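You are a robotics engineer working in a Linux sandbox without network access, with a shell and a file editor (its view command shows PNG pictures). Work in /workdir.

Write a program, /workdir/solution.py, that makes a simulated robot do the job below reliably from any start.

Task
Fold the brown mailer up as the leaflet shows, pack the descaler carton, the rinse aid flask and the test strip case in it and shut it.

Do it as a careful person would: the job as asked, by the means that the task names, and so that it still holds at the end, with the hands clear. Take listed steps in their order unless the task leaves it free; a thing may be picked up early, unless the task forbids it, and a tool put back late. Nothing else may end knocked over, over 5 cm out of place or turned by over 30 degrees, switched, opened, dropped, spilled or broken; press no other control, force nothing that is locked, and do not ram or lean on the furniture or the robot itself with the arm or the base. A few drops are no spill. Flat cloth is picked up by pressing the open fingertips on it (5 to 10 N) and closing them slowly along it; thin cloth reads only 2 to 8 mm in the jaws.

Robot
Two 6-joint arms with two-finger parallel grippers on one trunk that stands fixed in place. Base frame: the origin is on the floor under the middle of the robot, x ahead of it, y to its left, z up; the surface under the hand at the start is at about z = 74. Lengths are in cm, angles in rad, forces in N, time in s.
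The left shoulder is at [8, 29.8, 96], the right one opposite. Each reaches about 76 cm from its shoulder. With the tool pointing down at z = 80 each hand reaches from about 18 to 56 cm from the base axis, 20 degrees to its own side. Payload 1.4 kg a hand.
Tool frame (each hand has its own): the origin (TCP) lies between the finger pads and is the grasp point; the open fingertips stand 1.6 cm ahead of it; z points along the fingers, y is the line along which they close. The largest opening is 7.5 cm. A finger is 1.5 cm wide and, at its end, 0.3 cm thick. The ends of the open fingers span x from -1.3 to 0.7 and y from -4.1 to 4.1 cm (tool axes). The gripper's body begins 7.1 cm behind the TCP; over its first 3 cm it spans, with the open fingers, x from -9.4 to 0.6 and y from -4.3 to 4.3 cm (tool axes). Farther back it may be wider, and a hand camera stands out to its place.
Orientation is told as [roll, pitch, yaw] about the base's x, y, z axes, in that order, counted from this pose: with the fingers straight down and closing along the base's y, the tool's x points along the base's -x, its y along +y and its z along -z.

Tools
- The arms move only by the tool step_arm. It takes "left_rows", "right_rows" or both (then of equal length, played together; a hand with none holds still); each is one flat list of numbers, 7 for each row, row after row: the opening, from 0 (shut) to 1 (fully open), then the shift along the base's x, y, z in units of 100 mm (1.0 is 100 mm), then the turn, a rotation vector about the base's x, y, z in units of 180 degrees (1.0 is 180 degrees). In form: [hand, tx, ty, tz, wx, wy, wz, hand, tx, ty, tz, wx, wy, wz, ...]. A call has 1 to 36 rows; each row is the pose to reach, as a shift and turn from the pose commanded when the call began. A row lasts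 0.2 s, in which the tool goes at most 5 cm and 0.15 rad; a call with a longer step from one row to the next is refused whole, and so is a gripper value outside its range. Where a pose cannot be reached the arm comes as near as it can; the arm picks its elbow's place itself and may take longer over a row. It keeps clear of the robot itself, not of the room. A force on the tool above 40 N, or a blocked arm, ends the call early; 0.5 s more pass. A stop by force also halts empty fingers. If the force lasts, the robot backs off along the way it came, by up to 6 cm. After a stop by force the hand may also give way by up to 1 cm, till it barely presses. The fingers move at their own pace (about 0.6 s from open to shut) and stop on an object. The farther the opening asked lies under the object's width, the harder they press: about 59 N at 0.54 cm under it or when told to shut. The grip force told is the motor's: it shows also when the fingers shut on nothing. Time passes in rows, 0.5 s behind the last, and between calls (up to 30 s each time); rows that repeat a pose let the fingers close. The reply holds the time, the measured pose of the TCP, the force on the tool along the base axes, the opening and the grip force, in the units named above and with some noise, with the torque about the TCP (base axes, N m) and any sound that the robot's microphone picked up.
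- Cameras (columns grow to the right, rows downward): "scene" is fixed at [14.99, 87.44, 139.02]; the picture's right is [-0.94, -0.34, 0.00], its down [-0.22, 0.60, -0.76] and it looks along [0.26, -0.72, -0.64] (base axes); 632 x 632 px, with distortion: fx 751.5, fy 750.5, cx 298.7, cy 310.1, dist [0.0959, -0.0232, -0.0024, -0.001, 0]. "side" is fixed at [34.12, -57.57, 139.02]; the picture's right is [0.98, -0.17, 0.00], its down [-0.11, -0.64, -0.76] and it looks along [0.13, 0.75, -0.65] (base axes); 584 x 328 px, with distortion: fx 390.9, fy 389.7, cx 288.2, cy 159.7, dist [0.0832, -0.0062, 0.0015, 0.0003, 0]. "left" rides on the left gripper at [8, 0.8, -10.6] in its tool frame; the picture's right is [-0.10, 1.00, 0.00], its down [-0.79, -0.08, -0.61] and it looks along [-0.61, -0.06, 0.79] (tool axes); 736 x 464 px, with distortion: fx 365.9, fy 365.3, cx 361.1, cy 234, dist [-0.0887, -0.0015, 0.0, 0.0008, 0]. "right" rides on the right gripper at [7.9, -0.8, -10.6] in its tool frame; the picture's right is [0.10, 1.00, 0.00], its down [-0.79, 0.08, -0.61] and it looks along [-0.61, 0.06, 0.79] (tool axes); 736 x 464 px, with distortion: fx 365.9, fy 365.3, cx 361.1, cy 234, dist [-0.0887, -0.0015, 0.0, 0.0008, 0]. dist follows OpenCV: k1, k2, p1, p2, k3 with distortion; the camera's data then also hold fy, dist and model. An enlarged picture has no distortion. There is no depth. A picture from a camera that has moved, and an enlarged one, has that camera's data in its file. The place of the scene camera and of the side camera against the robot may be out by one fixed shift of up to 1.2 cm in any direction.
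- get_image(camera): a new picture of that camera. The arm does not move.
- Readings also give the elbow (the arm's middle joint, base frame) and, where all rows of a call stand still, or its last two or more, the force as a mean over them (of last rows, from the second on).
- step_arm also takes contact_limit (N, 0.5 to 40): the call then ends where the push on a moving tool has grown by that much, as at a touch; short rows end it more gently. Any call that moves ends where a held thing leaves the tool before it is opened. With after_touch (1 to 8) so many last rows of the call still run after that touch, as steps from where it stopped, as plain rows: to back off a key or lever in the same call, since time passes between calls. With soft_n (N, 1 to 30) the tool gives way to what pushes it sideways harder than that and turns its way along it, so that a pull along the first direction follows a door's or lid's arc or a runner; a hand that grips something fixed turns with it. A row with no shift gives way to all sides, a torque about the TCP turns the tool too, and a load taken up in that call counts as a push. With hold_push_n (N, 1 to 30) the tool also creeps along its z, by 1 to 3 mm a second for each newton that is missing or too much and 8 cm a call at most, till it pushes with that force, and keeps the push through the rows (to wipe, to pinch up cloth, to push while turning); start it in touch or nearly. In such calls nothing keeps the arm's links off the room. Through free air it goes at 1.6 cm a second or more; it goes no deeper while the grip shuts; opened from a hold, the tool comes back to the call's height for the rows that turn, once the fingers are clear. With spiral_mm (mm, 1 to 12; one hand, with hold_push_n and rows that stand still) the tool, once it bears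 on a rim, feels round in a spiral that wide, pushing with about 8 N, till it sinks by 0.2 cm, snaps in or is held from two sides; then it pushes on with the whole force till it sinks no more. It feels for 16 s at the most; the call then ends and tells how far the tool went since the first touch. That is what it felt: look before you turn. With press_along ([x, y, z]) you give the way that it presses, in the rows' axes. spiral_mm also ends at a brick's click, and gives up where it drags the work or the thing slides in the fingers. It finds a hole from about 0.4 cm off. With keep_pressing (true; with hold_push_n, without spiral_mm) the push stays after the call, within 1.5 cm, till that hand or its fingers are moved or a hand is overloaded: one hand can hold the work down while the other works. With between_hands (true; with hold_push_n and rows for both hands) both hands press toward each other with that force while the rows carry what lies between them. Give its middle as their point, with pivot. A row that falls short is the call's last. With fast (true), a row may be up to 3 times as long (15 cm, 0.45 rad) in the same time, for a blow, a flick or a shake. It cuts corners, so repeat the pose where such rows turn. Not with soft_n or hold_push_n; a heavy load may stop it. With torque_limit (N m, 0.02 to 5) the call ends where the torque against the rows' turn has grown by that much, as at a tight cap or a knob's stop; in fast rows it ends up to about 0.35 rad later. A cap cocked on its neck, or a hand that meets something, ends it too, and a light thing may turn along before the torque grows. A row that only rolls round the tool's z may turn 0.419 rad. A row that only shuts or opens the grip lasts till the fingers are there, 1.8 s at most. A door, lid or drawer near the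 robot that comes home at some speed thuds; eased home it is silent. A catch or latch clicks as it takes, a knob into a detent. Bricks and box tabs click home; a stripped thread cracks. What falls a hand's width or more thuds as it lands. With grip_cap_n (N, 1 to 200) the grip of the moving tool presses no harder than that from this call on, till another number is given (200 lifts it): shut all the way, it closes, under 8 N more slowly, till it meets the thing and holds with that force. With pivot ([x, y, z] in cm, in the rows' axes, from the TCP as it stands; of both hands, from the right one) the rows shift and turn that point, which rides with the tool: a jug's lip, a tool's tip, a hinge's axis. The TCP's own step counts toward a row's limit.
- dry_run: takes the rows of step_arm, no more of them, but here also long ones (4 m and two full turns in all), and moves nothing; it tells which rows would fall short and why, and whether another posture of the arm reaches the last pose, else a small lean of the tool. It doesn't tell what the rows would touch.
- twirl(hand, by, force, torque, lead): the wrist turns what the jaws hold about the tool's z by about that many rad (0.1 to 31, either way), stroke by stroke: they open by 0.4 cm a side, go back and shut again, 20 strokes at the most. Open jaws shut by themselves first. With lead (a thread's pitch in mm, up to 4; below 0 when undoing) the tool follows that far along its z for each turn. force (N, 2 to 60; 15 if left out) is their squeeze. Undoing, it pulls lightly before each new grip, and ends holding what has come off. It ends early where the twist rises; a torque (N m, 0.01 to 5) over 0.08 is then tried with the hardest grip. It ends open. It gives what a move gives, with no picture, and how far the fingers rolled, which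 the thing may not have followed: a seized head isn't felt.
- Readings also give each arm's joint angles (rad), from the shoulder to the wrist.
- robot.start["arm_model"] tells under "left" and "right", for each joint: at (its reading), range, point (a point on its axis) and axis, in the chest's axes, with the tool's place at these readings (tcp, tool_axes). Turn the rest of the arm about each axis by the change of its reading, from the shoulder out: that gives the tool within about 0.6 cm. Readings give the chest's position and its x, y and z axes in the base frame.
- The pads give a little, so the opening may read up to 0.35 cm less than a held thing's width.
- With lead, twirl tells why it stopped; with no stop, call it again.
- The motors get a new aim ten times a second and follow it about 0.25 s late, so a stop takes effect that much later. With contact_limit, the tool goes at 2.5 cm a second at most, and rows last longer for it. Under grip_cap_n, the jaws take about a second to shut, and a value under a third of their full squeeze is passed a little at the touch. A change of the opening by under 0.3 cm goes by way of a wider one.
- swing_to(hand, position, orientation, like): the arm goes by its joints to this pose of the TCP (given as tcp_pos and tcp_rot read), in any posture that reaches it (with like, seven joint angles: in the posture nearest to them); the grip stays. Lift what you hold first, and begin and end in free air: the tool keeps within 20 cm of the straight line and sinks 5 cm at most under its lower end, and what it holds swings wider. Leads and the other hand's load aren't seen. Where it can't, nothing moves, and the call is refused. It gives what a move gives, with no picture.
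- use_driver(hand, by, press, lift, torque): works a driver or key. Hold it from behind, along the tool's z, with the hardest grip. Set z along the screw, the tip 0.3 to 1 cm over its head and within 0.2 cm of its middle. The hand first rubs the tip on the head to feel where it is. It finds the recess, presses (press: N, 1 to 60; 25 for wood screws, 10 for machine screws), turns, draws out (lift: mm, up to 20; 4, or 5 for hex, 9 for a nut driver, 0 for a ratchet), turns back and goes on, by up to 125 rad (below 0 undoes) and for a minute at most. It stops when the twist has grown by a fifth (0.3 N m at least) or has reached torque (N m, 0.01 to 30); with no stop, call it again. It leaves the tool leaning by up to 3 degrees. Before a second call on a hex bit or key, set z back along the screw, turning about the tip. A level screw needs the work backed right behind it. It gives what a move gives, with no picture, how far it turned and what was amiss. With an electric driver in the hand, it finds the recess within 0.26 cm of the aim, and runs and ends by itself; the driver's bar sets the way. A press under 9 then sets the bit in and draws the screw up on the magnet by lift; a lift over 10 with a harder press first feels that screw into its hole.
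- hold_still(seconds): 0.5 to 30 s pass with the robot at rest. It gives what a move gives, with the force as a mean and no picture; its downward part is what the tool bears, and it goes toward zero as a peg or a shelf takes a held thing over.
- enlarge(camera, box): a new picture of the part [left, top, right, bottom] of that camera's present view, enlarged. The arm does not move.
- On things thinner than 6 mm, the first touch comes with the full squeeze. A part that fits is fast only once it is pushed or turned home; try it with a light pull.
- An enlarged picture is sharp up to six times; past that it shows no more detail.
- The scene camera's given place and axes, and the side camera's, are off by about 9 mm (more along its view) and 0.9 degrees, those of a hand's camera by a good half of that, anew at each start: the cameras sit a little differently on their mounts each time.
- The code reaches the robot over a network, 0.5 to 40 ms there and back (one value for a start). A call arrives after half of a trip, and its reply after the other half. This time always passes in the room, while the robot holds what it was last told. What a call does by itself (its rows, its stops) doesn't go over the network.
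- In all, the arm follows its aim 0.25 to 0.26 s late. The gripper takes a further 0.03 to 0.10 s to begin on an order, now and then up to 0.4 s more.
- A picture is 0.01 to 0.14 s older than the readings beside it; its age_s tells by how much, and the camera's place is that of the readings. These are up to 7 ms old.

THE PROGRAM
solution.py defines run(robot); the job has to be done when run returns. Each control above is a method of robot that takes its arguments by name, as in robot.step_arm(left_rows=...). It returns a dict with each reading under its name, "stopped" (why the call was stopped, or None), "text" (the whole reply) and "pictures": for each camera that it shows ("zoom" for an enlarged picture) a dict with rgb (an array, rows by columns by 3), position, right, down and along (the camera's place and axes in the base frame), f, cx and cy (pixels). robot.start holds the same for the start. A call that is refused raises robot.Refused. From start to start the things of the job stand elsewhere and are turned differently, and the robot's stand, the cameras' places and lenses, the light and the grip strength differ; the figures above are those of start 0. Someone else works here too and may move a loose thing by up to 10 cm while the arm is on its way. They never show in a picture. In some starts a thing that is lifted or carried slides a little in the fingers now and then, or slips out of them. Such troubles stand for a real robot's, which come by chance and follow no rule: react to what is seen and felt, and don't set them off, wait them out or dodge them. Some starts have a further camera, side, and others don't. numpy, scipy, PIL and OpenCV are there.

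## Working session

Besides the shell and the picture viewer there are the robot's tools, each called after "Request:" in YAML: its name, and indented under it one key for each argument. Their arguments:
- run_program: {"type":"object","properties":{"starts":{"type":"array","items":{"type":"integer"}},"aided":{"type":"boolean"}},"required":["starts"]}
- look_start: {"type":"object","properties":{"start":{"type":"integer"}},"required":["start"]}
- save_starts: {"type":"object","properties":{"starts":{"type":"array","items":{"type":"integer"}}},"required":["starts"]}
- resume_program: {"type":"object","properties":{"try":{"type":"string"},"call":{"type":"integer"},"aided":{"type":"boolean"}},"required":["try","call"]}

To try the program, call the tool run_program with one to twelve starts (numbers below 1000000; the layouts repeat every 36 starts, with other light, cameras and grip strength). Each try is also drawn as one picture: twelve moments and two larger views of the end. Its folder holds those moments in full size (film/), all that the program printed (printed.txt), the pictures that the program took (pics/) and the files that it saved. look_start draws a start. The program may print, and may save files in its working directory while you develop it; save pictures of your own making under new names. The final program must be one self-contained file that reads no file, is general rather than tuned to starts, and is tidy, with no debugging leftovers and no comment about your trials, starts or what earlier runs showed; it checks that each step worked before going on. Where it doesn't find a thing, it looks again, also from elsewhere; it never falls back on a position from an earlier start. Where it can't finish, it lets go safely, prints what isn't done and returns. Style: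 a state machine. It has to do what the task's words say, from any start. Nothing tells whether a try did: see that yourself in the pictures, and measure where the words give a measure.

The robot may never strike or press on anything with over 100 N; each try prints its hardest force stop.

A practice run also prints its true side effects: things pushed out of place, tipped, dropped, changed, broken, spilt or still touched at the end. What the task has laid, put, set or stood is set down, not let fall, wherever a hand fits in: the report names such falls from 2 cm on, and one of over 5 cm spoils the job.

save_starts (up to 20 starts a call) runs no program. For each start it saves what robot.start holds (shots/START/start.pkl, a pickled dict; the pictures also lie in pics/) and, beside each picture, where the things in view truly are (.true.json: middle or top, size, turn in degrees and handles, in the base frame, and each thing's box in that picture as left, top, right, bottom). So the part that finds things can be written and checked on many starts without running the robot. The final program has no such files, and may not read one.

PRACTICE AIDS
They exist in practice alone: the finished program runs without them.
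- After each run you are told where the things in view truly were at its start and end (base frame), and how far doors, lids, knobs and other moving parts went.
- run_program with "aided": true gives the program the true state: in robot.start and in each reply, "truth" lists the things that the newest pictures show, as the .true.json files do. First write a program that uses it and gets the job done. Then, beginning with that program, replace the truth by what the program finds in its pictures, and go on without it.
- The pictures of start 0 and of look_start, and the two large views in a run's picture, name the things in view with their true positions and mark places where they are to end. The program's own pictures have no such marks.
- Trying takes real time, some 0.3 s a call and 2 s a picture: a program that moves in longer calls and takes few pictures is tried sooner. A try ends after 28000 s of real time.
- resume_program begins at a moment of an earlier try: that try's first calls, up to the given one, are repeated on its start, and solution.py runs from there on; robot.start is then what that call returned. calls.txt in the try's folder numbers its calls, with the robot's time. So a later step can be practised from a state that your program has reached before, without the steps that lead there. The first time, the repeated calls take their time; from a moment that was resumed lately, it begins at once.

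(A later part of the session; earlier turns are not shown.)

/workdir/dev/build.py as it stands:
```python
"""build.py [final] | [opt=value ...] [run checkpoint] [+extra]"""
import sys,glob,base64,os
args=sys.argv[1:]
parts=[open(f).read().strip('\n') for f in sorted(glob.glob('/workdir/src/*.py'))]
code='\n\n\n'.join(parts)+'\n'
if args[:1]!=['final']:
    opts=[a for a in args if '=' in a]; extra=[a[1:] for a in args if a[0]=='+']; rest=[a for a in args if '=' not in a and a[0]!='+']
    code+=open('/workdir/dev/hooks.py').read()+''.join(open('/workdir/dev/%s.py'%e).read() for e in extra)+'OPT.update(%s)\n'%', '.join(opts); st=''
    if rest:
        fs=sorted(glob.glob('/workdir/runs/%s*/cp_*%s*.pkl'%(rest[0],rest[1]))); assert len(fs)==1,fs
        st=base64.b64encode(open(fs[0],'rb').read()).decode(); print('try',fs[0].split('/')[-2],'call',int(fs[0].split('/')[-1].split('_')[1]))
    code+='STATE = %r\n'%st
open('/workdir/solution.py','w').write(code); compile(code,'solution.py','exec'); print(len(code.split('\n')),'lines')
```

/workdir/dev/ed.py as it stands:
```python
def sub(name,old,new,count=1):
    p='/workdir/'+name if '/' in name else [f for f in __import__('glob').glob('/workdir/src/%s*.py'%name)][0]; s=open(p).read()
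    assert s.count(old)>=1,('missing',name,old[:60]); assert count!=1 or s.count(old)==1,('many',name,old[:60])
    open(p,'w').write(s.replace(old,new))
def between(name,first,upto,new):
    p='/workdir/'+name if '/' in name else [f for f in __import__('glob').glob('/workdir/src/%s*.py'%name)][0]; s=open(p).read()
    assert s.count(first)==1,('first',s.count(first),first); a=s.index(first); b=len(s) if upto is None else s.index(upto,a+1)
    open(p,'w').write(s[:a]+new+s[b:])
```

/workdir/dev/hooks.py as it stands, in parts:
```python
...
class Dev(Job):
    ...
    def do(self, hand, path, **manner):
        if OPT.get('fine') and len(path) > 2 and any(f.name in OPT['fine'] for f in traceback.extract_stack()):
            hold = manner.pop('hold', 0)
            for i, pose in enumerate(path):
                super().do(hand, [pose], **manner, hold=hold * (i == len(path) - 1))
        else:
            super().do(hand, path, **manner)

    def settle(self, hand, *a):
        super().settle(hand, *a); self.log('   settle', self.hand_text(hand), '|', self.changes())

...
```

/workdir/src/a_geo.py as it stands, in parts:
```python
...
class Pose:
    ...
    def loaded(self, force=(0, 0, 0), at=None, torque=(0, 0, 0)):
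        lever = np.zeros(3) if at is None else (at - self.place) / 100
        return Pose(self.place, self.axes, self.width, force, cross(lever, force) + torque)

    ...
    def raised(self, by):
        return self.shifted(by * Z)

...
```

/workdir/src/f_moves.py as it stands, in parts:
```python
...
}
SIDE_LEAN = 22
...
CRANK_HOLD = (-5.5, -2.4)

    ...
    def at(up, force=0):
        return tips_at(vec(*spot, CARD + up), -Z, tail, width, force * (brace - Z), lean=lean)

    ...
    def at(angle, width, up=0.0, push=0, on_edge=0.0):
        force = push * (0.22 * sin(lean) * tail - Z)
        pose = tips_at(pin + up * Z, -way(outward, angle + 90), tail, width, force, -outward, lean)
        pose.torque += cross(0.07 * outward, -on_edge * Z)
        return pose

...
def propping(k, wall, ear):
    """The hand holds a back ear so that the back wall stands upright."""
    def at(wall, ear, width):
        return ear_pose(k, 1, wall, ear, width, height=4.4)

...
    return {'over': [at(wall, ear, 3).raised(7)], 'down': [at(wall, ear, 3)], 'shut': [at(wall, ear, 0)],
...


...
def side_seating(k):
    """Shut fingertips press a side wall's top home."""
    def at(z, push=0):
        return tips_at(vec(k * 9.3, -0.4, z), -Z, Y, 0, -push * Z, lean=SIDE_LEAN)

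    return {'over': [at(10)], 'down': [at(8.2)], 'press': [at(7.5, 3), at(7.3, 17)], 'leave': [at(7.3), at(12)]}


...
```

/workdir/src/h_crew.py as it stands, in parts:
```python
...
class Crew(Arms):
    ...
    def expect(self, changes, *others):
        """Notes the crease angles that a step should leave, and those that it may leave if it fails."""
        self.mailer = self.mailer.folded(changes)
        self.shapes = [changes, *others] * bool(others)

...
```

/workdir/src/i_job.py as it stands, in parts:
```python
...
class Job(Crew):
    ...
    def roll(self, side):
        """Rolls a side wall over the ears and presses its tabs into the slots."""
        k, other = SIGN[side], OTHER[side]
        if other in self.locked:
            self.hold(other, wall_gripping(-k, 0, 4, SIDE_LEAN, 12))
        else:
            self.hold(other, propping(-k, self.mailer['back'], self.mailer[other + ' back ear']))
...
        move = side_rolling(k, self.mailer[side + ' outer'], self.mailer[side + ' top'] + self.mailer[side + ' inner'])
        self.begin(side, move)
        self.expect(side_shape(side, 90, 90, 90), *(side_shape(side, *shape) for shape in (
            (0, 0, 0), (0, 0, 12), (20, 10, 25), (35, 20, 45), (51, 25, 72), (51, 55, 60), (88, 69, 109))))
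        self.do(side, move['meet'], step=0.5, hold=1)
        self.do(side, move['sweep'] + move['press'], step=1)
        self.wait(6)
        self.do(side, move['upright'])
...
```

```bash
cd /workdir; sim/run - <<'E'
from ed import *
sub('f',"""'press': [at(91, 90, 0), at(92, 90, 0).loaded(-14 * Z)],
            'leave': [at(90, 90, 0), at(88, 90, 2.25), at(88, 90, 2.25), at(88, 90, 2.25).raised(8)]}""","""'press': [at(PROPPED, 90, 0), at(PROPPED, 90, 0).loaded(-14 * Z)],
            'leave': [at(PROPPED, 90, 0), free, free, free.raised(8)]}""")
sub('f',"""    return {'over': [at(wall, ear, 3).raised(7)], 'down'""","""    free = at(PROPPED, 90, 2.25)
    return {'over': [at(wall, ear, 3).raised(7)], 'down'""")
sub('f',"SIDE_LEAN = 22\n","SIDE_LEAN = 22\nPROPPED = 87\n")
sub('i',"self.expect({'back': 90})","self.expect({'back': PROPPED})")
E
python3 dev/build.py 064_start7 0366 fine="['roll']" until=630
```

```text
try 064_start7 call 366
2372 lines
```

Request:
resume_program:
  try: "064_start7"
  call: 366
  aided: true

```text
start 7: the program ran to its end; ended at 655 s after 54 calls; force stops 0; side effects: none; picture: runs/069_start7/film.png
truly, at the start (base frame, cm): brown mailer middle [36.3, 6.9, 74.1], turned -83.0 degrees; descaler carton middle [30.7, -24.2, 74.9], turned -39.0 degrees; brown mailer inside top [36.7, 7.0, 74.3], turned -83.0 degrees; rinse aid flask middle [34.3, 41.3, 75.0], turned -22.0 degrees; test strip case middle [52.2, -18.2, 74.8], turned 65.0 degrees; brown mailer right front ear middle [29.1, -6.0, 74.1], turned to -0.0 degrees (shut 90.0, open 0.0); brown mailer right wall top middle [38.4, -10.0, 74.1], turned to 0.0 degrees (shut 90.0, open 0.0); brown mailer right outer wall middle [37.9, -6.3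, 74.1], turned to -0.0 degrees (shut 90.0, open 0.0); brown mailer right inner wall middle [38.9, -13.7, 74.1], turned to 0.0 degrees (shut 90.0, open 0.0); brown mailer left front ear middle [26.2, 17.6, 74.1], turned to -0.0 degrees (shut 90.0, open 0.0); brown mailer left outer wall middle [34.6, 20.1, 74.1], turned to -0.0 degrees (shut 90.0, open 0.0); brown mailer front wall middle [27.5, 5.8, 74.1], turned to 0.0 degrees (shut 90.0, open 0.0); brown mailer left wall top middle [34.1, 23.9, 74.1], turned to 0.0 degrees (shut 90.0, open 0.0); brown mailer right back ear middle [46.4, -3.8, 74.1], turned to 0.0 degrees (shut 90.0, open 0.0); brown mailer left inner wall middle [33.7, 27.6, 74.1], turned to 0.0 degrees (shut 90.0, open 0.0); brown mailer left back ear middle [43.4, 19.8, 74.1], turned to 0.0 degrees (shut 90.0, open 0.0)
truly, at the end (base frame, cm): brown mailer middle [39.2, 0.2, 74.1], turned -89.0 degrees; descaler carton middle [24.2, -23.7, 74.9], turned 89.0 degrees; brown mailer inside top [39.6, 0.2, 74.3], turned -89.0 degrees; rinse aid flask middle [34.3, 41.3, 75.0], turned -22.0 degrees; test strip case middle [53.1, -24.8, 74.8], turned -3.0 degrees; brown mailer right wall top middle [39.4, -9.3, 81.1], turned to 82.6 degrees (shut 90.0, open 0.0); brown mailer left front ear middle [35.7, 9.6, 77.6], turned to 89.5 degrees (shut 90.0, open 0.0); brown mailer left inner wall middle [38.7, 21.0, 74.3], turned to 0.5 degrees (shut 90.0, open 0.0); brown mailer right front ear middle [36.2, -9.4, 77.6], turned to 89.5 degrees (shut 90.0, open 0.0); brown mailer left wall top middle [38.8, 17.3, 74.2], turned to -0.5 degrees (shut 90.0, open 0.0); brown mailer right outer wall middle [39.4, -9.7, 77.6], turned to 89.6 degrees (shut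 90.0, open 0.0); brown mailer right inner wall middle [39.4, -9.0, 77.7], turned to 96.8 degrees (shut 90.0, open 0.0); brown mailer left back ear middle [42.1, 9.8, 77.6], turned to 87.9 degrees (shut 90.0, open 0.0); brown mailer left outer wall middle [38.9, 13.5, 74.2], turned to 0.7 degrees (shut 90.0, open 0.0); brown mailer left lid wing middle [49.7, 8.6, 83.9], turned to 101.9 degrees (shut 90.0, open 0.0); brown mailer right back ear middle [42.5, -9.3, 77.6], turned to 89.5 degrees (shut 90.0, open 0.0)
truly, parts that move: brown mailer right front ear turns from 90 (shut) to 0 (open) degrees: -0 at the start, -0 to 90.8 on the way, 89.5 at the end; brown mailer right wall top turns from 90 (shut) to 0 (open) degrees: 0 at the start, -0.6 to 100.5 on the way, 82.6 at the end; brown mailer right outer wall turns from 90 (shut) to 0 (open) degrees: -0 at the start, -0 to 90.4 on the way, 89.6 at the end; brown mailer right inner wall turns from 90 (shut) to 0 (open) degrees: 0 at the start, 0 to 110.9 on the way, 96.8 at the end; brown mailer left front ear turns from 90 (shut) to 0 (open) degrees: -0 at the start, -0 to 89.7 on the way, 89.5 at the end; brown mailer left outer wall turns from 90 (shut) to 0 (open) degrees: -0 at the start, -0 to 0.7 on the way, 0.7 at the end; brown mailer front wall turns from 90 (shut) to 0 (open) degrees: 0 at the start, 0 to 86.5 on the way, 86.4 at the end; brown mailer left wall top turns from 90 (shut) to 0 (open) degrees: 0 at the start, -0.5 to 0 on the way, -0.5 at the end
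halted ('pry', 'left inner')
roll.r@582 end t655
```

```bash
cd /workdir; dev/lg 069 372 700
```

```text
375 t 591 hold>shut_on:46 l e[0.1 0.1 0.1] F[0 0 0] w0.23
376 t 593 roll>hold:46 l e[0.1 1 0.3] F[0 0 14] w0.23 | B87 lbe87 mailer[38.7, -0.3, 74.2] y-89 t0
380 t 596 look roll>begin:49 (39.1 0.1 -88) F86 B87 L-83 lfe88 lbe89 lw101 rfe89 rbe83 rw84 ri11 cpu 0.1
380 t 596 off (0.06 0.43 1.1)
381 t 597 roll>begin:49 r e[0.1 0 0.1] F[0 0 2] w0.02
382 t 598 roll:52 r e[0.2 0.4 0.3] F[5 1 -1] w0.02
383 t 600 roll:53 r e[0.3 0.3 0.4] F[2 -1 -2] w0.02 | rt6 ri22
384 t 601 roll:53 r e[0.4 0.3 0.2] F[2 -1 -2] w0.02 | ro10 rt9 ri26
385 t 602 roll:53 r e[0.3 0.3 0.3] F[1 0 -2] w0.02 | ro19 rt11 ri28
386 t 603 roll:53 r e[0.3 0.4 0.4] F[1 0 -2] w0.02 | ro30
387 t 604 roll:53 r e[0.2 0.4 0.5] F[1 -1 -1] w0.02 | ro44
388 t 606 roll:53 r e[-0.2 0.1 0.1] F[1 0 1] w2.97 | ro36 rt4 ri19
389 t 608 roll:53 r e[0.2 0.1 0.1] F[3 3 -1] w2.99 | ro55
390 t 609 roll:53 r e[0.4 0.4 0.2] F[1 2 -2] w2.99 | rbe88 ro78 ri16
391 t 610 roll:53 r e[0.1 0.7 0.3] F[6 0 3] w2.98 | rbe90 ro90 rt13 ri23 mailer[38.5, -0.1, 74.2] y-90 t0
392 t 611 roll:53 r e[-0.1 0.8 0.3] F[7 -2 6] w2.99 | lbe89 rt39 ri25
393 t 612 roll:53 r e[0.2 0.7 0.4] F[3 -1 5] w3.06 | rt65
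394 t 612 roll:53 r e[0 0.8 1 ] F[0 0 6] w3.04 | rt99 ri28
395 t 613 ** stopped in row 1 (right hand): the held thing left the tool
399 t 616 roll:53 r e[0 0.7 0.7] F[2 -2 12] w3.12 | ri35
400 t 617 roll:53 r e[0 0.6 0.2] F[5 -4 20] w3.22
401 t 618 roll:53 r e[0 0.7 0.3] F[6 -4 23] w3.28
402 t 624 wait 6
403 t 627 roll:55 r e[0.3 0.4 -0.2] F[2 -4 2] w3.21 | ri59
404 t 628 roll:57 r e[0.7 -0.2 -0.3] F[4 -2 7] w1.02 | rt69 ri111 mailer[39.1, 0.4, 74.2] y-89 t0
405 t 629 roll:59 r e[0.7 -0.1 -0.3] F[1 -1 12] w1.07 | rt74 ri107
406 t 631 ** heard: click, click
406 t 631 roll:60 r e[0.7 -0.2 0 ] F[2 0 14] w1.10 | rt81 ri99
407 t 635 roll>let_go:61 r e[0.2 -0.1 0.3] F[0 1 -1] w2.79 | ri97
408 t 637 roll:63 r e[0.3 -0.4 -1.2] F[1 1 2] w0.03
413 t 643 roll:65 r e[-0.1 0.4 0.3] F[0 -1 20] w0.03 | rt83
414 t 645 roll:66 r e[0.4 -0.2 -0.1] F[1 0 -1] w0.03
415 t 648 roll>let_go:69 l e[-0.1 -0.5 0.1] F[-1 1 -2] w2.24
415 t 648 STATE inspect
420 t 655 look inspect:868 (39.5 0.7 -88) F86 B87 L-83 lfe87 lbe90 lw102 rfe89 rbe83 rw84 ro89 rt86 ri88 cpu 0.2
420 t 655 off (-0.08 0.34 1.4) rbe-7 rt3 ri-9
420 t 655 END roll.r@582
```

```bash
cd /workdir; sim/run - <<'E'
from ed import *
between('i',"        seat = side_seating(k)\n","        if self.clicks > clicks:",'''        if self.clicks == clicks:
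            seat = side_seating(k)
            self.do(side, seat['over'] + seat['down'], hold=2, free=True)
            self.settle(side)
            self.do(side, seat['press'], step=0.4, hold=2)
            self.do(side, seat['leave'], hold=1)
''')
E
python3 dev/build.py 069 0420 until=1000
```

```text
try 069_start7 call 420
2373 lines
```

Request:
resume_program:
  try: "069_start7"
  call: 420
  aided: true

```text
start 7: the program ran to its end; ended at 813 s after 105 calls; force stops 0; side effects: none; picture: runs/070_start7/film.png
truly, at the start (base frame, cm): brown mailer middle [36.3, 6.9, 74.1], turned -83.0 degrees; descaler carton middle [30.7, -24.2, 74.9], turned -39.0 degrees; brown mailer inside top [36.7, 7.0, 74.3], turned -83.0 degrees; rinse aid flask middle [34.3, 41.3, 75.0], turned -22.0 degrees; test strip case middle [52.2, -18.2, 74.8], turned 65.0 degrees; brown mailer right front ear middle [29.1, -6.0, 74.1], turned to -0.0 degrees (shut 90.0, open 0.0); brown mailer right wall top middle [38.4, -10.0, 74.1], turned to 0.0 degrees (shut 90.0, open 0.0); brown mailer right outer wall middle [37.9, -6.3, 74.1], turned to -0.0 degrees (shut 90.0, open 0.0); brown mailer right inner wall middle [38.9, -13.7, 74.1], turned to 0.0 degrees (shut 90.0, open 0.0); brown mailer left front ear middle [26.2, 17.6, 74.1], turned to -0.0 degrees (shut 90.0, open 0.0); brown mailer left outer wall middle [34.6, 20.1, 74.1], turned to -0.0 degrees (shut 90.0, open 0.0); brown mailer front wall middle [27.5, 5.8, 74.1], turned to 0.0 degrees (shut 90.0, open 0.0); brown mailer left wall top middle [34.1, 23.9, 74.1], turned to 0.0 degrees (shut 90.0, open 0.0); brown mailer right back ear middle [46.4, -3.8, 74.1], turned to 0.0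 degrees (shut 90.0, open 0.0); brown mailer left inner wall middle [33.7, 27.6, 74.1], turned to 0.0 degrees (shut 90.0, open 0.0); brown mailer left back ear middle [43.4, 19.8, 74.1], turned to 0.0 degrees (shut 90.0, open 0.0)
truly, at the end (base frame, cm): brown mailer middle [39.4, 0.7, 74.1], turned -89.0 degrees; descaler carton middle [39.8, 1.3, 76.8], turned 90.0 degrees; brown mailer inside top [39.8, 0.8, 74.3], turned -89.0 degrees; rinse aid flask middle [40.2, 0.3, 78.7], turned -88.0 degrees; test strip case middle [39.8, 0.4, 75.1], turned 91.0 degrees; brown mailer left wall top middle [39.2, 10.3, 81.1], turned to 82.7 degrees (shut 90.0, open 0.0); brown mailer right wall top middle [39.6, -8.8, 81.1], turned to 82.9 degrees (shut 90.0, open 0.0); brown mailer left front ear middle [36.0, 10.2, 77.6], turned to 89.5 degrees (shut 90.0, open 0.0); brown mailer left outer wall middle [39.2, 10.6, 77.6], turned to 89.6 degrees (shut 90.0, open 0.0); brown mailer left inner wall middle [39.2, 9.9, 77.7], turned to 96.6 degrees (shut 90.0, open 0.0); brown mailer right front ear middle [36.3, -8.8, 77.6], turned to 89.5 degrees (shut 90.0, open 0.0); brown mailer left back ear middle [42.4, 10.3, 77.6], turned to 89.5 degrees (shut 90.0, open 0.0); brown mailer right outer wall middle [39.6, -9.1, 77.6], turned to 89.6 degrees (shut 90.0, open 0.0); brown mailer right inner wall middle [39.6, -8.4, 77.7], turned to 96.5 degrees (shut 90.0, open 0.0); brown mailer left lid wing middle [50.1, 9.1, 83.8], turned to 101.7 degrees (shut 90.0, open 0.0); brown mailer right back ear middle [42.8, -8.7, 77.6], turned to 89.5 degrees (shut 90.0, open 0.0)
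truly, parts that move: brown mailer right front ear turns from 90 (shut) to 0 (open) degrees: -0 at the start, -0 to 90.8 on the way, 89.5 at the end; brown mailer right wall top turns from 90 (shut) to 0 (open) degrees: 0 at the start, -0.6 to 100.5 on the way, 82.9 at the end; brown mailer right outer wall turns from 90 (shut) to 0 (open) degrees: -0 at the start, -0 to 90.4 on the way, 89.6 at the end; brown mailer right inner wall turns from 90 (shut) to 0 (open) degrees: 0 at the start, 0 to 110.9 on the way, 96.5 at the end; brown mailer left front ear turns from 90 (shut) to 0 (open) degrees: -0 at the start, -0 to 90.1 on the way, 89.5 at the end; brown mailer left outer wall turns from 90 (shut) to 0 (open) degrees: -0 at the start, -0.1 to 90.4 on the way, 89.6 at the end; brown mailer front wall turns from 90 (shut) to 0 (open) degrees: 0 at the start, 0 to 86.5 on the way, 86.2 at the end; brown mailer left wall top turns from 90 (shut) to 0 (open) degrees: 0 at the start, -1.4 to 100.6 on the way, 82.7 at the end
The mailer is packed and shut.
pry.li@655 roll.l@677 pack.tsc@733 pack.dc@760 pack.raf@787 shut_@813 end t813
```

```bash
cd /workdir; dev/lg 070 420 700
```

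```text
420 t 655 STATE pry left inner
424 t 658 look pry>begin:972 (38.8 0.9 -89) F86 B88 L-82 lfe87 lbe89 lw102 rfe89 rbe83 rw84 ro89 rt86 ri88 cpu 0.1
424 t 658 off (-0.27 -0.40 0.3) rbe-7 rt3 ri-9
425 t 660 pry>begin:972 l e[0.1 0.2 0.1] F[0 0 2] w7.52
430 t 666 pry:974 l e[0.4 0.6 0.4] F[1 0 25] w7.51
431 t 667 pry:976 l e[0.4 0.6 0.4] F[-1 -2 23] w6.15 | mailer[39.2, 0.7, 74.2] y-89 t0
432 t 671 pry:977 l e[0 0.6 0.3] F[-3 -3 20] w6.16 | li32
433 t 674 pry>let_go:978 l e[0.2 0 0.4] F[2 2 0] w7.50 | li9
433 t 674 STATE inspect
437 t 677 look inspect:868 (39.5 1.1 -88) F86 B87 L-83 lfe87 lbe89 lw102 li9 rfe88 rbe82 rw83 ro89 rt86 ri88 cpu 0.2
437 t 677 off (-0.14 0.30 1.5) rbe-7 rt3 ri-9
437 t 677 STATE roll left
441 t 680 look hold>begin:44 (39.4 1.1 -87) F85 B86 L-83 lfe87 lbe90 lw102 li9 rfe88 rbe84 rw83 ro87 rt86 ri88 cpu 0.1
441 t 680 off (-0.06 0.19 1.9) rbe-5 rt4 ri-8
442 t 682 hold>begin:44 r e[-0.1 0.3 0.2] F[1 -2 1] w3.03
446 t 686 hold>shut_on:44 r e[0.1 0 -0.1] F[2 -1 0] w0.88 | mailer[39.1, 0.9, 74.2] y-88 t0
447 t 687 roll>hold:44 r e[0 0.2 0.1] F[1 -1 8] w0.88
451 t 690 look roll>begin:49 FAILED (39.4 1.1 -87) F85 B86 L-83 lfe87 lbe90 lw102 li9 rfe88 rbe84 rw83 ro87 rt86 ri88 cpu 0.1
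451 t 690 off (0.35 0.28 0.9) rbe-5 ro-3 rt3 ri-9 OVERRIDE
452 t 692 roll>begin:49 l e[-0.1 0.2 0 ] F[0 1 1] w0.00
455 t 695 roll:52 l e[-0.2 0.4 0.1] F[-4 2 -1] w0.00
457 t 704 roll:53 l e[-0.1 0.5 0.4] F[-3 -2 20] w3.19 | lo90 lt101 li34
458 t 711 wait 6
459 t 714 roll:55 l e[-0.3 -0.1 -0.2] F[-2 -3 2] w3.48 | lt99 li58
460 t 715 roll:57 l e[-0.8 -0.5 -0.4] F[-4 -2 8] w0.98 | lt67 li113 mailer[39.4, 0.5, 74.2] y-89 t0
461 t 716 roll:59 l e[-0.7 -0.3 -0.3] F[0 -1 12] w1.05 | lt72 li108
462 t 718 ** heard: click, click
462 t 718 roll:60 l e[-0.7 -0.5 0 ] F[-1 -2 17] w1.12 | lt81 li100
463 t 723 roll>let_go:61 l e[0 -0.1 0.4] F[1 -1 -2] w2.78 | lt83 li97
464 t 726 roll>let_go:70 r e[-0.1 -0.1 0.2] F[-1 0 -1] w2.96
464 t 726 STATE inspect
469 t 733 look inspect:868 (39.7 1.3 -88) F86 B86 L-82 lfe89 lbe88 lw102 lo90 lt88 li89 rfe89 rbe89 rw85 ro89 rt83 ri98 cpu 0.2
469 t 733 off (-0.22 0.34 1.3) lt5 li-8
469 t 733 STATE pack test strip case
472 t 738 pick>over_item:143 r e[0 0.2 0.2] F[0 1 1] w7.49
474 t 739 pick>over_item:143 r e[-0.1 0.1 -0.1] F[1 0 1] w7.49
476 t 742 pack>pick:143 r e[0.2 -0.2 0 ] F[0 1 2] w4.32
477 t 743 pack>pick:143 r e[0.1 -0.4 0.1] F[-1 -1 -2] w4.29 | case[53.3, -24.7, 77.8] y-4 t0
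479 t 750 pack:146 r e[0.2 -0.3 -0.3] F[3 -4 -1] w4.31 | case[40.3, 0.8, 83.8] y91 t3
482 t 754 pack:149 r e[-0.1 0.2 -0.1] F[1 0 4] w4.31 | case[39.7, 0.4, 75.2] y91 t2
483 t 755 pack>set_down:150 r e[-0.1 0.2 -0.5] F[1 0 5] w4.31
484 t 758 pack>set_down:150 r e[0.5 -0.4 0 ] F[1 -1 -2] w5.19 | case[39.8, 0.4, 75.1] y91 t0
484 t 758 STATE inspect
488 t 760 look inspect:868 (39.7 1.2 -88) F86 B86 L-82 lfe89 lbe88 lw102 lo90 lt88 li89 rfe89 rbe89 rw85 ro89 rt83 ri98 cpu 0.1
488 t 760 off (-0.07 0.27 1.1) lt5 li-8
488 t 760 STATE pack descaler carton
491 t 764 pick>over_item:143 r e[0 0.2 0 ] F[0 0 3] w7.49
493 t 766 pick>over_item:143 r e[0.1 0.1 0 ] F[0 1 2] w7.49
496 t 771 pack>pick:143 r e[-0.1 0.2 0 ] F[-1 2 0] w4.94
497 t 772 pack>pick:143 r e[0.2 -0.6 0 ] F[0 0 -3] w4.94 | carton[24.8, -23.4, 78.0] y89 t2
499 t 778 pack:146 r e[0.2 0.2 -0.1] F[4 -4 -1] w4.94 | carton[39.7, 1.2, 83.8] y91 t0
501 t 781 pack:149 r e[0.2 -0.2 -0.1] F[-1 0 2] w4.94 | carton[39.9, 1.4, 76.9] y91 t1
502 t 781 pack>set_down:150 r e[0.2 -0.2 -0.5] F[-3 2 8] w4.94
503 t 784 pack>set_down:150 r e[0.1 -0.1 0.6] F[0 1 -1] w5.87 | carton[39.8, 1.3, 76.8] y90 t0
503 t 784 STATE inspect
507 t 787 look inspect:868 (39.6 1.2 -88) F86 B86 L-82 lfe89 lbe88 lw102 lo90 lt87 li89 rfe89 rbe89 rw85 ro89 rt83 ri98 cpu 0.1
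507 t 787 off (-0.11 0.24 1.1) lt5 li-8
507 t 787 STATE pack rinse aid flask
510 t 791 pick>over_item:143 l e[0.2 0.1 0.2] F[0 0 1] w7.47
512 t 793 pick>over_item:143 l e[0.3 0.1 -0.1] F[0 1 1] w7.47
514 t 796 pack>pick:143 l e[-0.1 0 0.1] F[-1 1 2] w4.54
515 t 797 pack>pick:143 l e[-0.2 0 0.4] F[1 -1 -2] w4.56 | flask[34.2, 41.2, 77.9] y-22 t0
517 t 803 pack:146 l e[0.1 0.2 0 ] F[-4 -4 -1] w4.53 | flask[40.1, 0.4, 83.6] y-88 t0
519 t 806 pack:149 l e[0.1 0.1 -0.2] F[0 1 4] w4.53 | flask[40.1, 0.4, 78.7] y-88 t0
520 t 807 pack>set_down:150 l e[0 0.1 -0.6] F[0 -1 6] w4.53
521 t 810 pack>set_down:150 l e[-0.1 -0.3 0.8] F[-1 0 -1] w5.42
521 t 810 STATE inspect
525 t 813 look inspect:868 (39.7 1.4 -88) F86 B86 L-82 lfe89 lbe88 lw102 lo90 lt87 li89 rfe89 rbe89 rw84 ro89 rt83 ri98 cpu 0.1
525 t 813 off (-0.26 0.25 1.3) lt5 li-8
525 t 813 STATE shut_lid
525 t 813 END pry.li@655 roll.l@677 pack.tsc@733 pack.dc@760 pack.raf@787 shut_@813
```

```bash
cd /workdir; cat dev/e28.py dev/e32.py dev/e33.py dev/e34.py | cut -c1-260
```

```text
LH=A(0,5.39,7.06)
def lid_point(L,K=0,r=0,u=10.46,out=0.15):
    return LH+u*way(Y,90+L)+r*way(Y,90+L+K)-out*way(Y,180+L+K)
def brief(s,tag,h):
    if not s.sim: s.G.zoom('side',s.F.P(0,1,10),14); s.G.r['truth']=s.G.truth
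    r=s.G.r; s.note(); a=s.ang; m=things(r).get('mailer',{})
    print('%-9s t%.0f'%(tag,r['t']),m.get('centre'),m.get('yaw'),m.get('tilt'),' '.join('%s%.0f'%(n,a.get(k,-999)) for n,k in (('L','lid'),('K','tuck flap'),('FW','front wall'),('lw','left lid wing'),('rw','right lid wing'))),'e',np.round(s.F.R.T@s.G.err(h)[0]
    if s.sim: s.robot.snap(tag); s.robot.hits={k:v for k,v in s.robot.hits.items() if not ('_mid' in k[0] and k[1].endswith(('inner_wall','outer_wall','tuck_flap')))}; s.robot.report()
def corner(s,k,lean=35):
    h=HAND[k]; g=W(A(k*9.48,-1.5,4.6),-Z,Y,0,lean=lean)
    s.over(h,raised(g,6,0.4),87); s.move(h,[raised(g,6,0.4),opened(g,0.4)],hold=1,free=True); s.G.settle(h); s.move(h,[g],hold=3); s.move(h,[loaded(g,-4*Z)]); brief(s,'corner',h); s.look()
    up=(g[0]+A(0,-1.5,4.5),g[1],0.25,g[3]); s.held[h]=dict(leave=[g,opened(g,0.25),opened(g,0.25),up,(up[0]+A(k*9,0,2),up[1],0.3,g[3])])
def slant(k,tilt,rho,spin):
    z=Rx(rho)@-way(k*X,90-tilt); return z,Y*cs(spin)+way(k*X,180-tilt)*sn(spin)
def astride(k,L,K,width,F=0,C=0,back=0,tilt=68,M=0):
    """jaws either side of the tuck's side edge"""
    a=L+K; u=np.clip((-20-a)/66,0,1); P=lid_point(L,K,2.6,out=0)+k*(7.7+back)*X
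    R=Rx(a)@Rz(-k*22*u)@aim(*slant(k,75+32*u,0,90)); f=-F*way(Y,L)-C*way(Y,90+L)
    return P,R,width/7.5,A(*f,*(M*X))
def tip_on(k,L,K,r,x,tilt,rho,spin,F=0,ft=0,off=0):
    """fingertip on the outer face of the tuck, or of the lid for r below 0"""
    K=K*(r>0); n=way(Y,L+K); R=aim(*slant(k,tilt,rho,spin)); P=lid_point(L,K,r,out=0.15+off)+k*x*X
    corners=np.array([(a,b,1.6) for a in (-.6,.6) for b in (-.3,.3)])@R.T; p=P-R[:,2]*1.6+n*(1.6*R[:,2]@n-(corners@n).min()); f=-F*n+ft*way(Y,90+L+K)
    return p,R,0,A(*f,*np.cross((P-p)/100,f))
def shut(s,k,L0):
    h=HAND[k]; o=OTHER[h]; first=astride(k,L0,0,4.5,back=4.5)
    s.over(h,raised(first,3),84); s.move(h,[first,astride(k,L0,0,4.5),astride(k,L0,0,2)],hold=1,free=True); brief(s,'astride',h)
    for L,wd in ((-70,1.7),(-45,1.3),(-18,1.0)): s.move(h,[astride(k,L,3,wd,2)],step=1); brief(s,'lift %d'%L,h)
    s.move(h,[astride(k,-18,3,0,1.5)],hold=2); s.move(h,[astride(k,-12,5,0,1,7,M=0.1)]); brief(s,'gripped',h); s.let_go(o); brief(s,'free',h)
    for L,C in ((10,7),(30,6),(53,4)): s.move(h,[astride(k,L,3,0,1,C,M=0.15)],step=1); brief(s,'crank %d'%L,h)
    checkpoint(s,'cranked')
    back=lambda L,F,off=0,ft=0:tip_on(-k,L,0,-6.6,2,42,0,0,F,ft,off)
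    s.move(o,[raised(back(53,0,1.5),2),back(53,0,0.8)],free=True,step=2); s.move(o,[back(53,3),back(60,15,0,-6)],step=0.5); brief(s,'backed',o)
    s.move(h,[astride(k,53,2,0),astride(k,53,2,4),astride(k,53,2,4)]); brief(s,'open',o); s.move(h,[astride(k,53,2,4,back=5)]); brief(s,'off',o); s.move(o,[back(72,15,0,-3),back(88,12)],step=0.5); brief(s,'down',o); s.look(); checkpoint(s,'down')
    front=lambda L,K,rho,F=0,ft=0,off=0,r=4.8:tip_on(k,L,K,r,1.5,35,rho,90,F,ft,off)
    s.move(o,[back(88,11)]); s.move(h,[raised(astride(k,53,2,0,back=5),2),front(88,0,0,off=5),front(88,0,0,off=0.3)],free=True); brief(s,'moved',h)
    for L,K,rho,F,ft,N in ((87,12,0,4,0,12),(85,32,0,6,0,10),(81,52,0,6,0,7),(73,76,8,6,-1,5),(60,95,18,6,-1,4),(49,105,24,6,0,4),(47,114,26,6,0,5),(54,113,26,6,1,8),(62,107,26,4,1,14)):
        s.G.play(step=1,**{h:world(s.F,[front(L,K,rho,F,ft)]),o:world(s.F,[back(L,N)])}); brief(s,'L%d K%d'%(L,K),h)
    checkpoint(s,'entered'); w=front(62,98,26); s.G.play(step=1,**{h:world(s.F,[w]),o:world(s.F,[back(66,18)])}); brief(s,'left',o)
    s.move(o,[back(80,18),back(88,18)],step=0.4); brief(s,'pushed',o)
    top=lambda L,F,off=0:tip_on(k,L,0,-1.5,1.5,25,0,90,F,0,off)
    s.move(h,[raised(w,7),top(66,0,1.5)]); s.move(h,[top(70,4),top(90,8),top(90,15)],step=1); brief(s,'pressed',h); s.move(o,[back(88,0),back(88,0,5)]); s.park(o)
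    s.wait(10); brief(s,'held',h); s.move(h,[top(90,0),top(90,0,6)],step=1); s.park(h); s.look('all'); brief(s,'shut',h); s.wait(20); s.look('all'); brief(s,'later',h)
def work(s):
    if s.sim: s.park('left'); s.park('right')
    else: s.G.zoom('side',s.F.P(0,16,7),8); print(angles(s.G.truth)); s.G.r['truth']=s.G.truth; s.note()
    corner(s,-1); checkpoint(s,'corner'); shut(s,1,s.ang.get('lid',-86))
def run(robot): work(begin(robot))
def edge_grip(k,L,K,width,r=4.2,back=0,Mt=0,ML=0):
    a=L+K; u=np.clip((-20-a)/66,0,1); P=lid_point(L,K,r,out=0)+k*(7.9+back)*X
    R=Rx(a)@Rz(-k*22*u)@aim(*slant(k,75+32*u,0,90)); f=(Mt-ML)/0.1046*way(Y,L); m=np.cross((lid_point(L,0,0,out=0)-P)/100,f)*A(1,0,0)+Mt*X
    return P,R,width/7.5,A(*f,*m)
def vee(L,K,lean,width,r=4.2,Mt=0,ML=0,off=0,x=2.5,pinch=0):
    P=lid_point(L,K,r,out=0.3+off)+x*X; N=Mt/(r/100); T=(ML*100-N*(r+10.46*cs(K)))/(10.46*sn(K)); f=-N*way(Y,L+K)+T*way(Y,90+L+K)
    return W(P,-way(Y,90+lean),-X,width/7.5,f*(1-pinch)-5*pinch*Z,-Y)
def reach_lid(L,K,lean,r=4.2):
    P=lid_point(L,K,r); n=way(Y,L); return (0.15-(P-LH)@n)/(way(Y,lean)@n)
def twist(s,k,L0):
    h=HAND[k]; first=edge_grip(k,L0,0,4.5,back=4.5)
    s.over(h,raised(first,3),84); s.move(h,[first,edge_grip(k,L0,0,4.5),edge_grip(k,L0,0,2)],hold=1,free=True); brief(s,'astride',h)
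    s.move(h,[edge_grip(k,L0+3,0,0)],hold=2); brief(s,'gripped',h)
    for L,K,Mt,ML in ((-78,25,.1,.04),(-70,55,.2,.08),(-55,80,.27,.15),(-38,88,.28,.22)):
        s.move(h,[edge_grip(k,L,K,0,Mt=Mt,ML=ML)],step=1); brief(s,'tw %d %d'%(L,K),h); s.G.trim(h,0.5)
    s.wait(5); checkpoint(s,'twisted')
    for L,K,Mt,ML in ((-20,70,.1,.28),(-3,55,0,.28),(-35,52,0,0)):
        s.move(h,[edge_grip(k,L,K,0,Mt=Mt,ML=ML)],step=1); brief(s,'tw %d %d'%(L,K),h)
    s.G.bias[h][:]=0; s.move(h,[edge_grip(k,-35,52,2.5),edge_grip(k,-35,52,2.5),edge_grip(k,-35,52,2.5,back=5)]); p,R=s.G.des[h]; s.G.go(h,p+5*Z); brief(s,'free',h); checkpoint(s,'creased')
def tuck_in(s,k):
    h=HAND[k]; o=OTHER[h]; p,R=s.G.des[h]; s.G.travel(h,A(42,-28,100),aim(A(sn(22),0,-cs(22)),Y)); s.look('all'); L,K=s.ang['lid'],s.ang['tuck flap']
    first=vee(L,K,26,3,off=3); s.over(h,raised(first,4),90); s.move(h,[raised(first,4),first],free=True,hold=1); s.G.settle(h); brief(s,'behind',h)
    for L,K,lean,wd,Mt,ML in ((-38,66,22,4,.06,.03),(-33,80,17,5,.14,.05),(-28,90,12,6,.2,.08),(-10,92,5,7,.2,.18),(10,92,-2,7,.2,.27),(25,92,-6,7,.2,.28),(35,92,-8,7,.22,.28)):
        s.move(h,[vee(L,K,lean,wd,Mt=Mt,ML=ML)],step=1); brief(s,'v %d %d'%(L,K),h); s.G.trim(h,0.6)
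        if L==-28: s.let_go(o); p,R=s.G.des[o]; s.G.go(o,p+A(0,10,3)); brief(s,'alone',h); checkpoint(s,'alone')
    for L,K,lean in ((36,94,-6),(37,102,-2),(38,112,3),(46,113,10),(54,113,17),(62,110,22),(68,107,25)):
        wd=reach_lid(L,K,lean); s.move(h,[vee(L,K,lean,wd-0.2,Mt=.27,ML=.28,pinch=min(1,(K-85)/20))],step=1,hold=1); brief(s,'p %d %d %.1f'%(L,K,wd),h); s.G.trim(h,0.5)
    checkpoint(s,'entered')
def work(s):
    if s.sim: s.park('left'); s.park('right'); corner(s,-1)
    else: s.look('all')
    o='left'; g=s.held[o]['leave'][0]; s.carry(o,g,(36.5,-5),-100); s.move(o,[loaded(g,-6*Z)]); s.look('all'); checkpoint(s,'moved')
    twist(s,1,s.ang.get('lid',-86)); tuck_in(s,1)
def stop(k,off=0,F=0,out=0):
    return W(A(k*(2.5+out),6.3+off,3.9+0.55*out),-way(k*X,30),Y,5/7.5,-F*Y)
def hook(L,K,lean,width,r,N=0,T=0,x=-1,off=0):
    f=-N*way(Y,L+K)+T*way(Y,90+L+K); return W(lid_point(L,K,r,out=0.3+off)+x*X,-way(Y,90+lean),-X,width/7.5,f,-Y)
def where(s,h):
    p,R=s.G.pose(h); F=truth_frame(s.G.r) if 'mailer' in things(s.G.r) else s.F; g=s.G.r[h+'_gripper_width']; L,K=s.ang['lid'],s.ang['tuck flap']
    t=min((F.R.T@(p+R@A(0,k*g/2,1.6)-F.c) for k in (1,-1)),key=lambda v:v[1])-lid_point(L,K,0,out=0); print('      r %.1f off %.1f'%(t@way(Y,90+L+K),t@way(Y,L+K)),'left e',np.round(s.F.R.T@s.G.err('left')[0],1),np.round(s.F.R.T@s.G.force('left')))
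def tuck_in(s,k):
    h=HAND[k]; o=OTHER[h]; p,R=s.G.des[h]; s.G.travel(h,A(42,-28,100),aim(A(sn(22),0,-cs(22)),Y)); s.look('all'); L,K=s.ang['lid'],s.ang['tuck flap']
    first=hook(L,K,28,3,5,off=2.5,x=2); s.over(h,raised(first,3),90); s.move(h,[raised(first,3),first],free=True,hold=1); s.G.settle(h); brief(s,'behind',h)
    for L,K,lean,wd,N,T,x in ((-46,62,24,4,0.5,0,2),(-38,70,20,4,1.3,0,2),(-33,80,16,5,2.4,-0.5,2),(-30,90,12,6,3.2,-0.5,2)):
        s.move(h,[hook(L,K,lean,wd,5.1,N,T,x)],step=1); brief(s,'v %d %d'%(L,K),h); where(s,h); s.G.trim(h,0.6)
    s.G.sync(o); p,R=s.G.des[o]; up=s.F.V(0,-1.5,4.5); s.G.play(**{o:[(p,R,0.33),(p,R,0.33),(p+up,R,0.33),(p+up+s.F.V(-k*9,3,2),R,0.5)]},step=1.5); s.held.pop(o); brief(s,'alone',h); s.look(); checkpoint(s,'alone')
    for L,K,lean,N,T in ((-15,92,8,3.5,0),(5,94,3,3.6,0.7)):
        s.move(h,[hook(L,K,lean,7,5,N,T,2)],step=1); brief(s,'v %d %d'%(L,K),h); where(s,h); s.G.trim(h,0.6)
    s.look(); s.move(o,[W(A(-k*19,4,11),-way(-k*X,60),Y,5/7.5,lean=10),stop(-k,2,0,10),stop(-k,2),stop(-k,0.2)],free=True); s.G.settle(o); brief(s,'stop',o); checkpoint(s,'stop')
    sweep(s,k)
def sweep(s,k):
    h=HAND[k]; o=OTHER[h]
    for L,K,lean,N,T,F in ((12,105,3,5,1.5,0),(20,114,3,7,2.5,0),(30,114,5,7,2.5,1),(40,114,9,7,2.5,2.5),(48,114,13,7,2.5,3.5),(55,114,17,7,2.5,4),(62,113,21,7,2.5,4)):
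        s.G.play(step=1,**{h:world(s.F,[hook(L,K,lean,7,5,N,T,2)]),o:world(s.F,[stop(-k,0,F)])}); brief(s,'s %d %d'%(L,K),h); where(s,h); s.G.trim(h,0.4)
    checkpoint(s,'entered')
def work(s):
    if s.sim:
        s.park('left'); s.park('right'); corner(s,-1); o='left'; g=s.held[o]['leave'][0]; s.carry(o,g,(36.5,-5),-100); s.move(o,[loaded(g,-6*Z)]); s.look('all'); twist(s,1,-86)
    tuck_in(s,1)
def heel(L,lean,width,F,u=5,x=2,off=0): return W(lid_point(L,0,0,u,0.15+off)+x*X,-way(Y,90+lean),-X,width/7.5,-F*Z,Y)
def work(s):
    h='right'; o='left'; s.look('all'); s.G.bias[h][:]=0
    s.move(h,[heel(73,14,6.5,4)],step=0.7); brief(s,'heel',h); s.move(h,[heel(78,2,7.5,7)],step=0.7); brief(s,'off',h)
    s.move(o,[stop(-1,1.5,0,0),stop(-1,2,0,10)]); brief(s,'clear',h); s.look()
    for L,F in ((84,10),(90,13),(90,20)): s.move(h,[heel(L,0,7.5,F)],step=0.5); brief(s,'down %d'%F,h)
    checkpoint(s,'shut'); s.wait(10); brief(s,'held',h)
    for off in (0,0.5,1,2,4,8): s.move(h,[heel(90,0,7.5,0,off=off)],step=1); brief(s,'up %.1f'%off,h)
    s.park(h); s.park(o); s.look('all'); brief(s,'shut',h); s.wait(20); s.look('all'); brief(s,'later',h)
```

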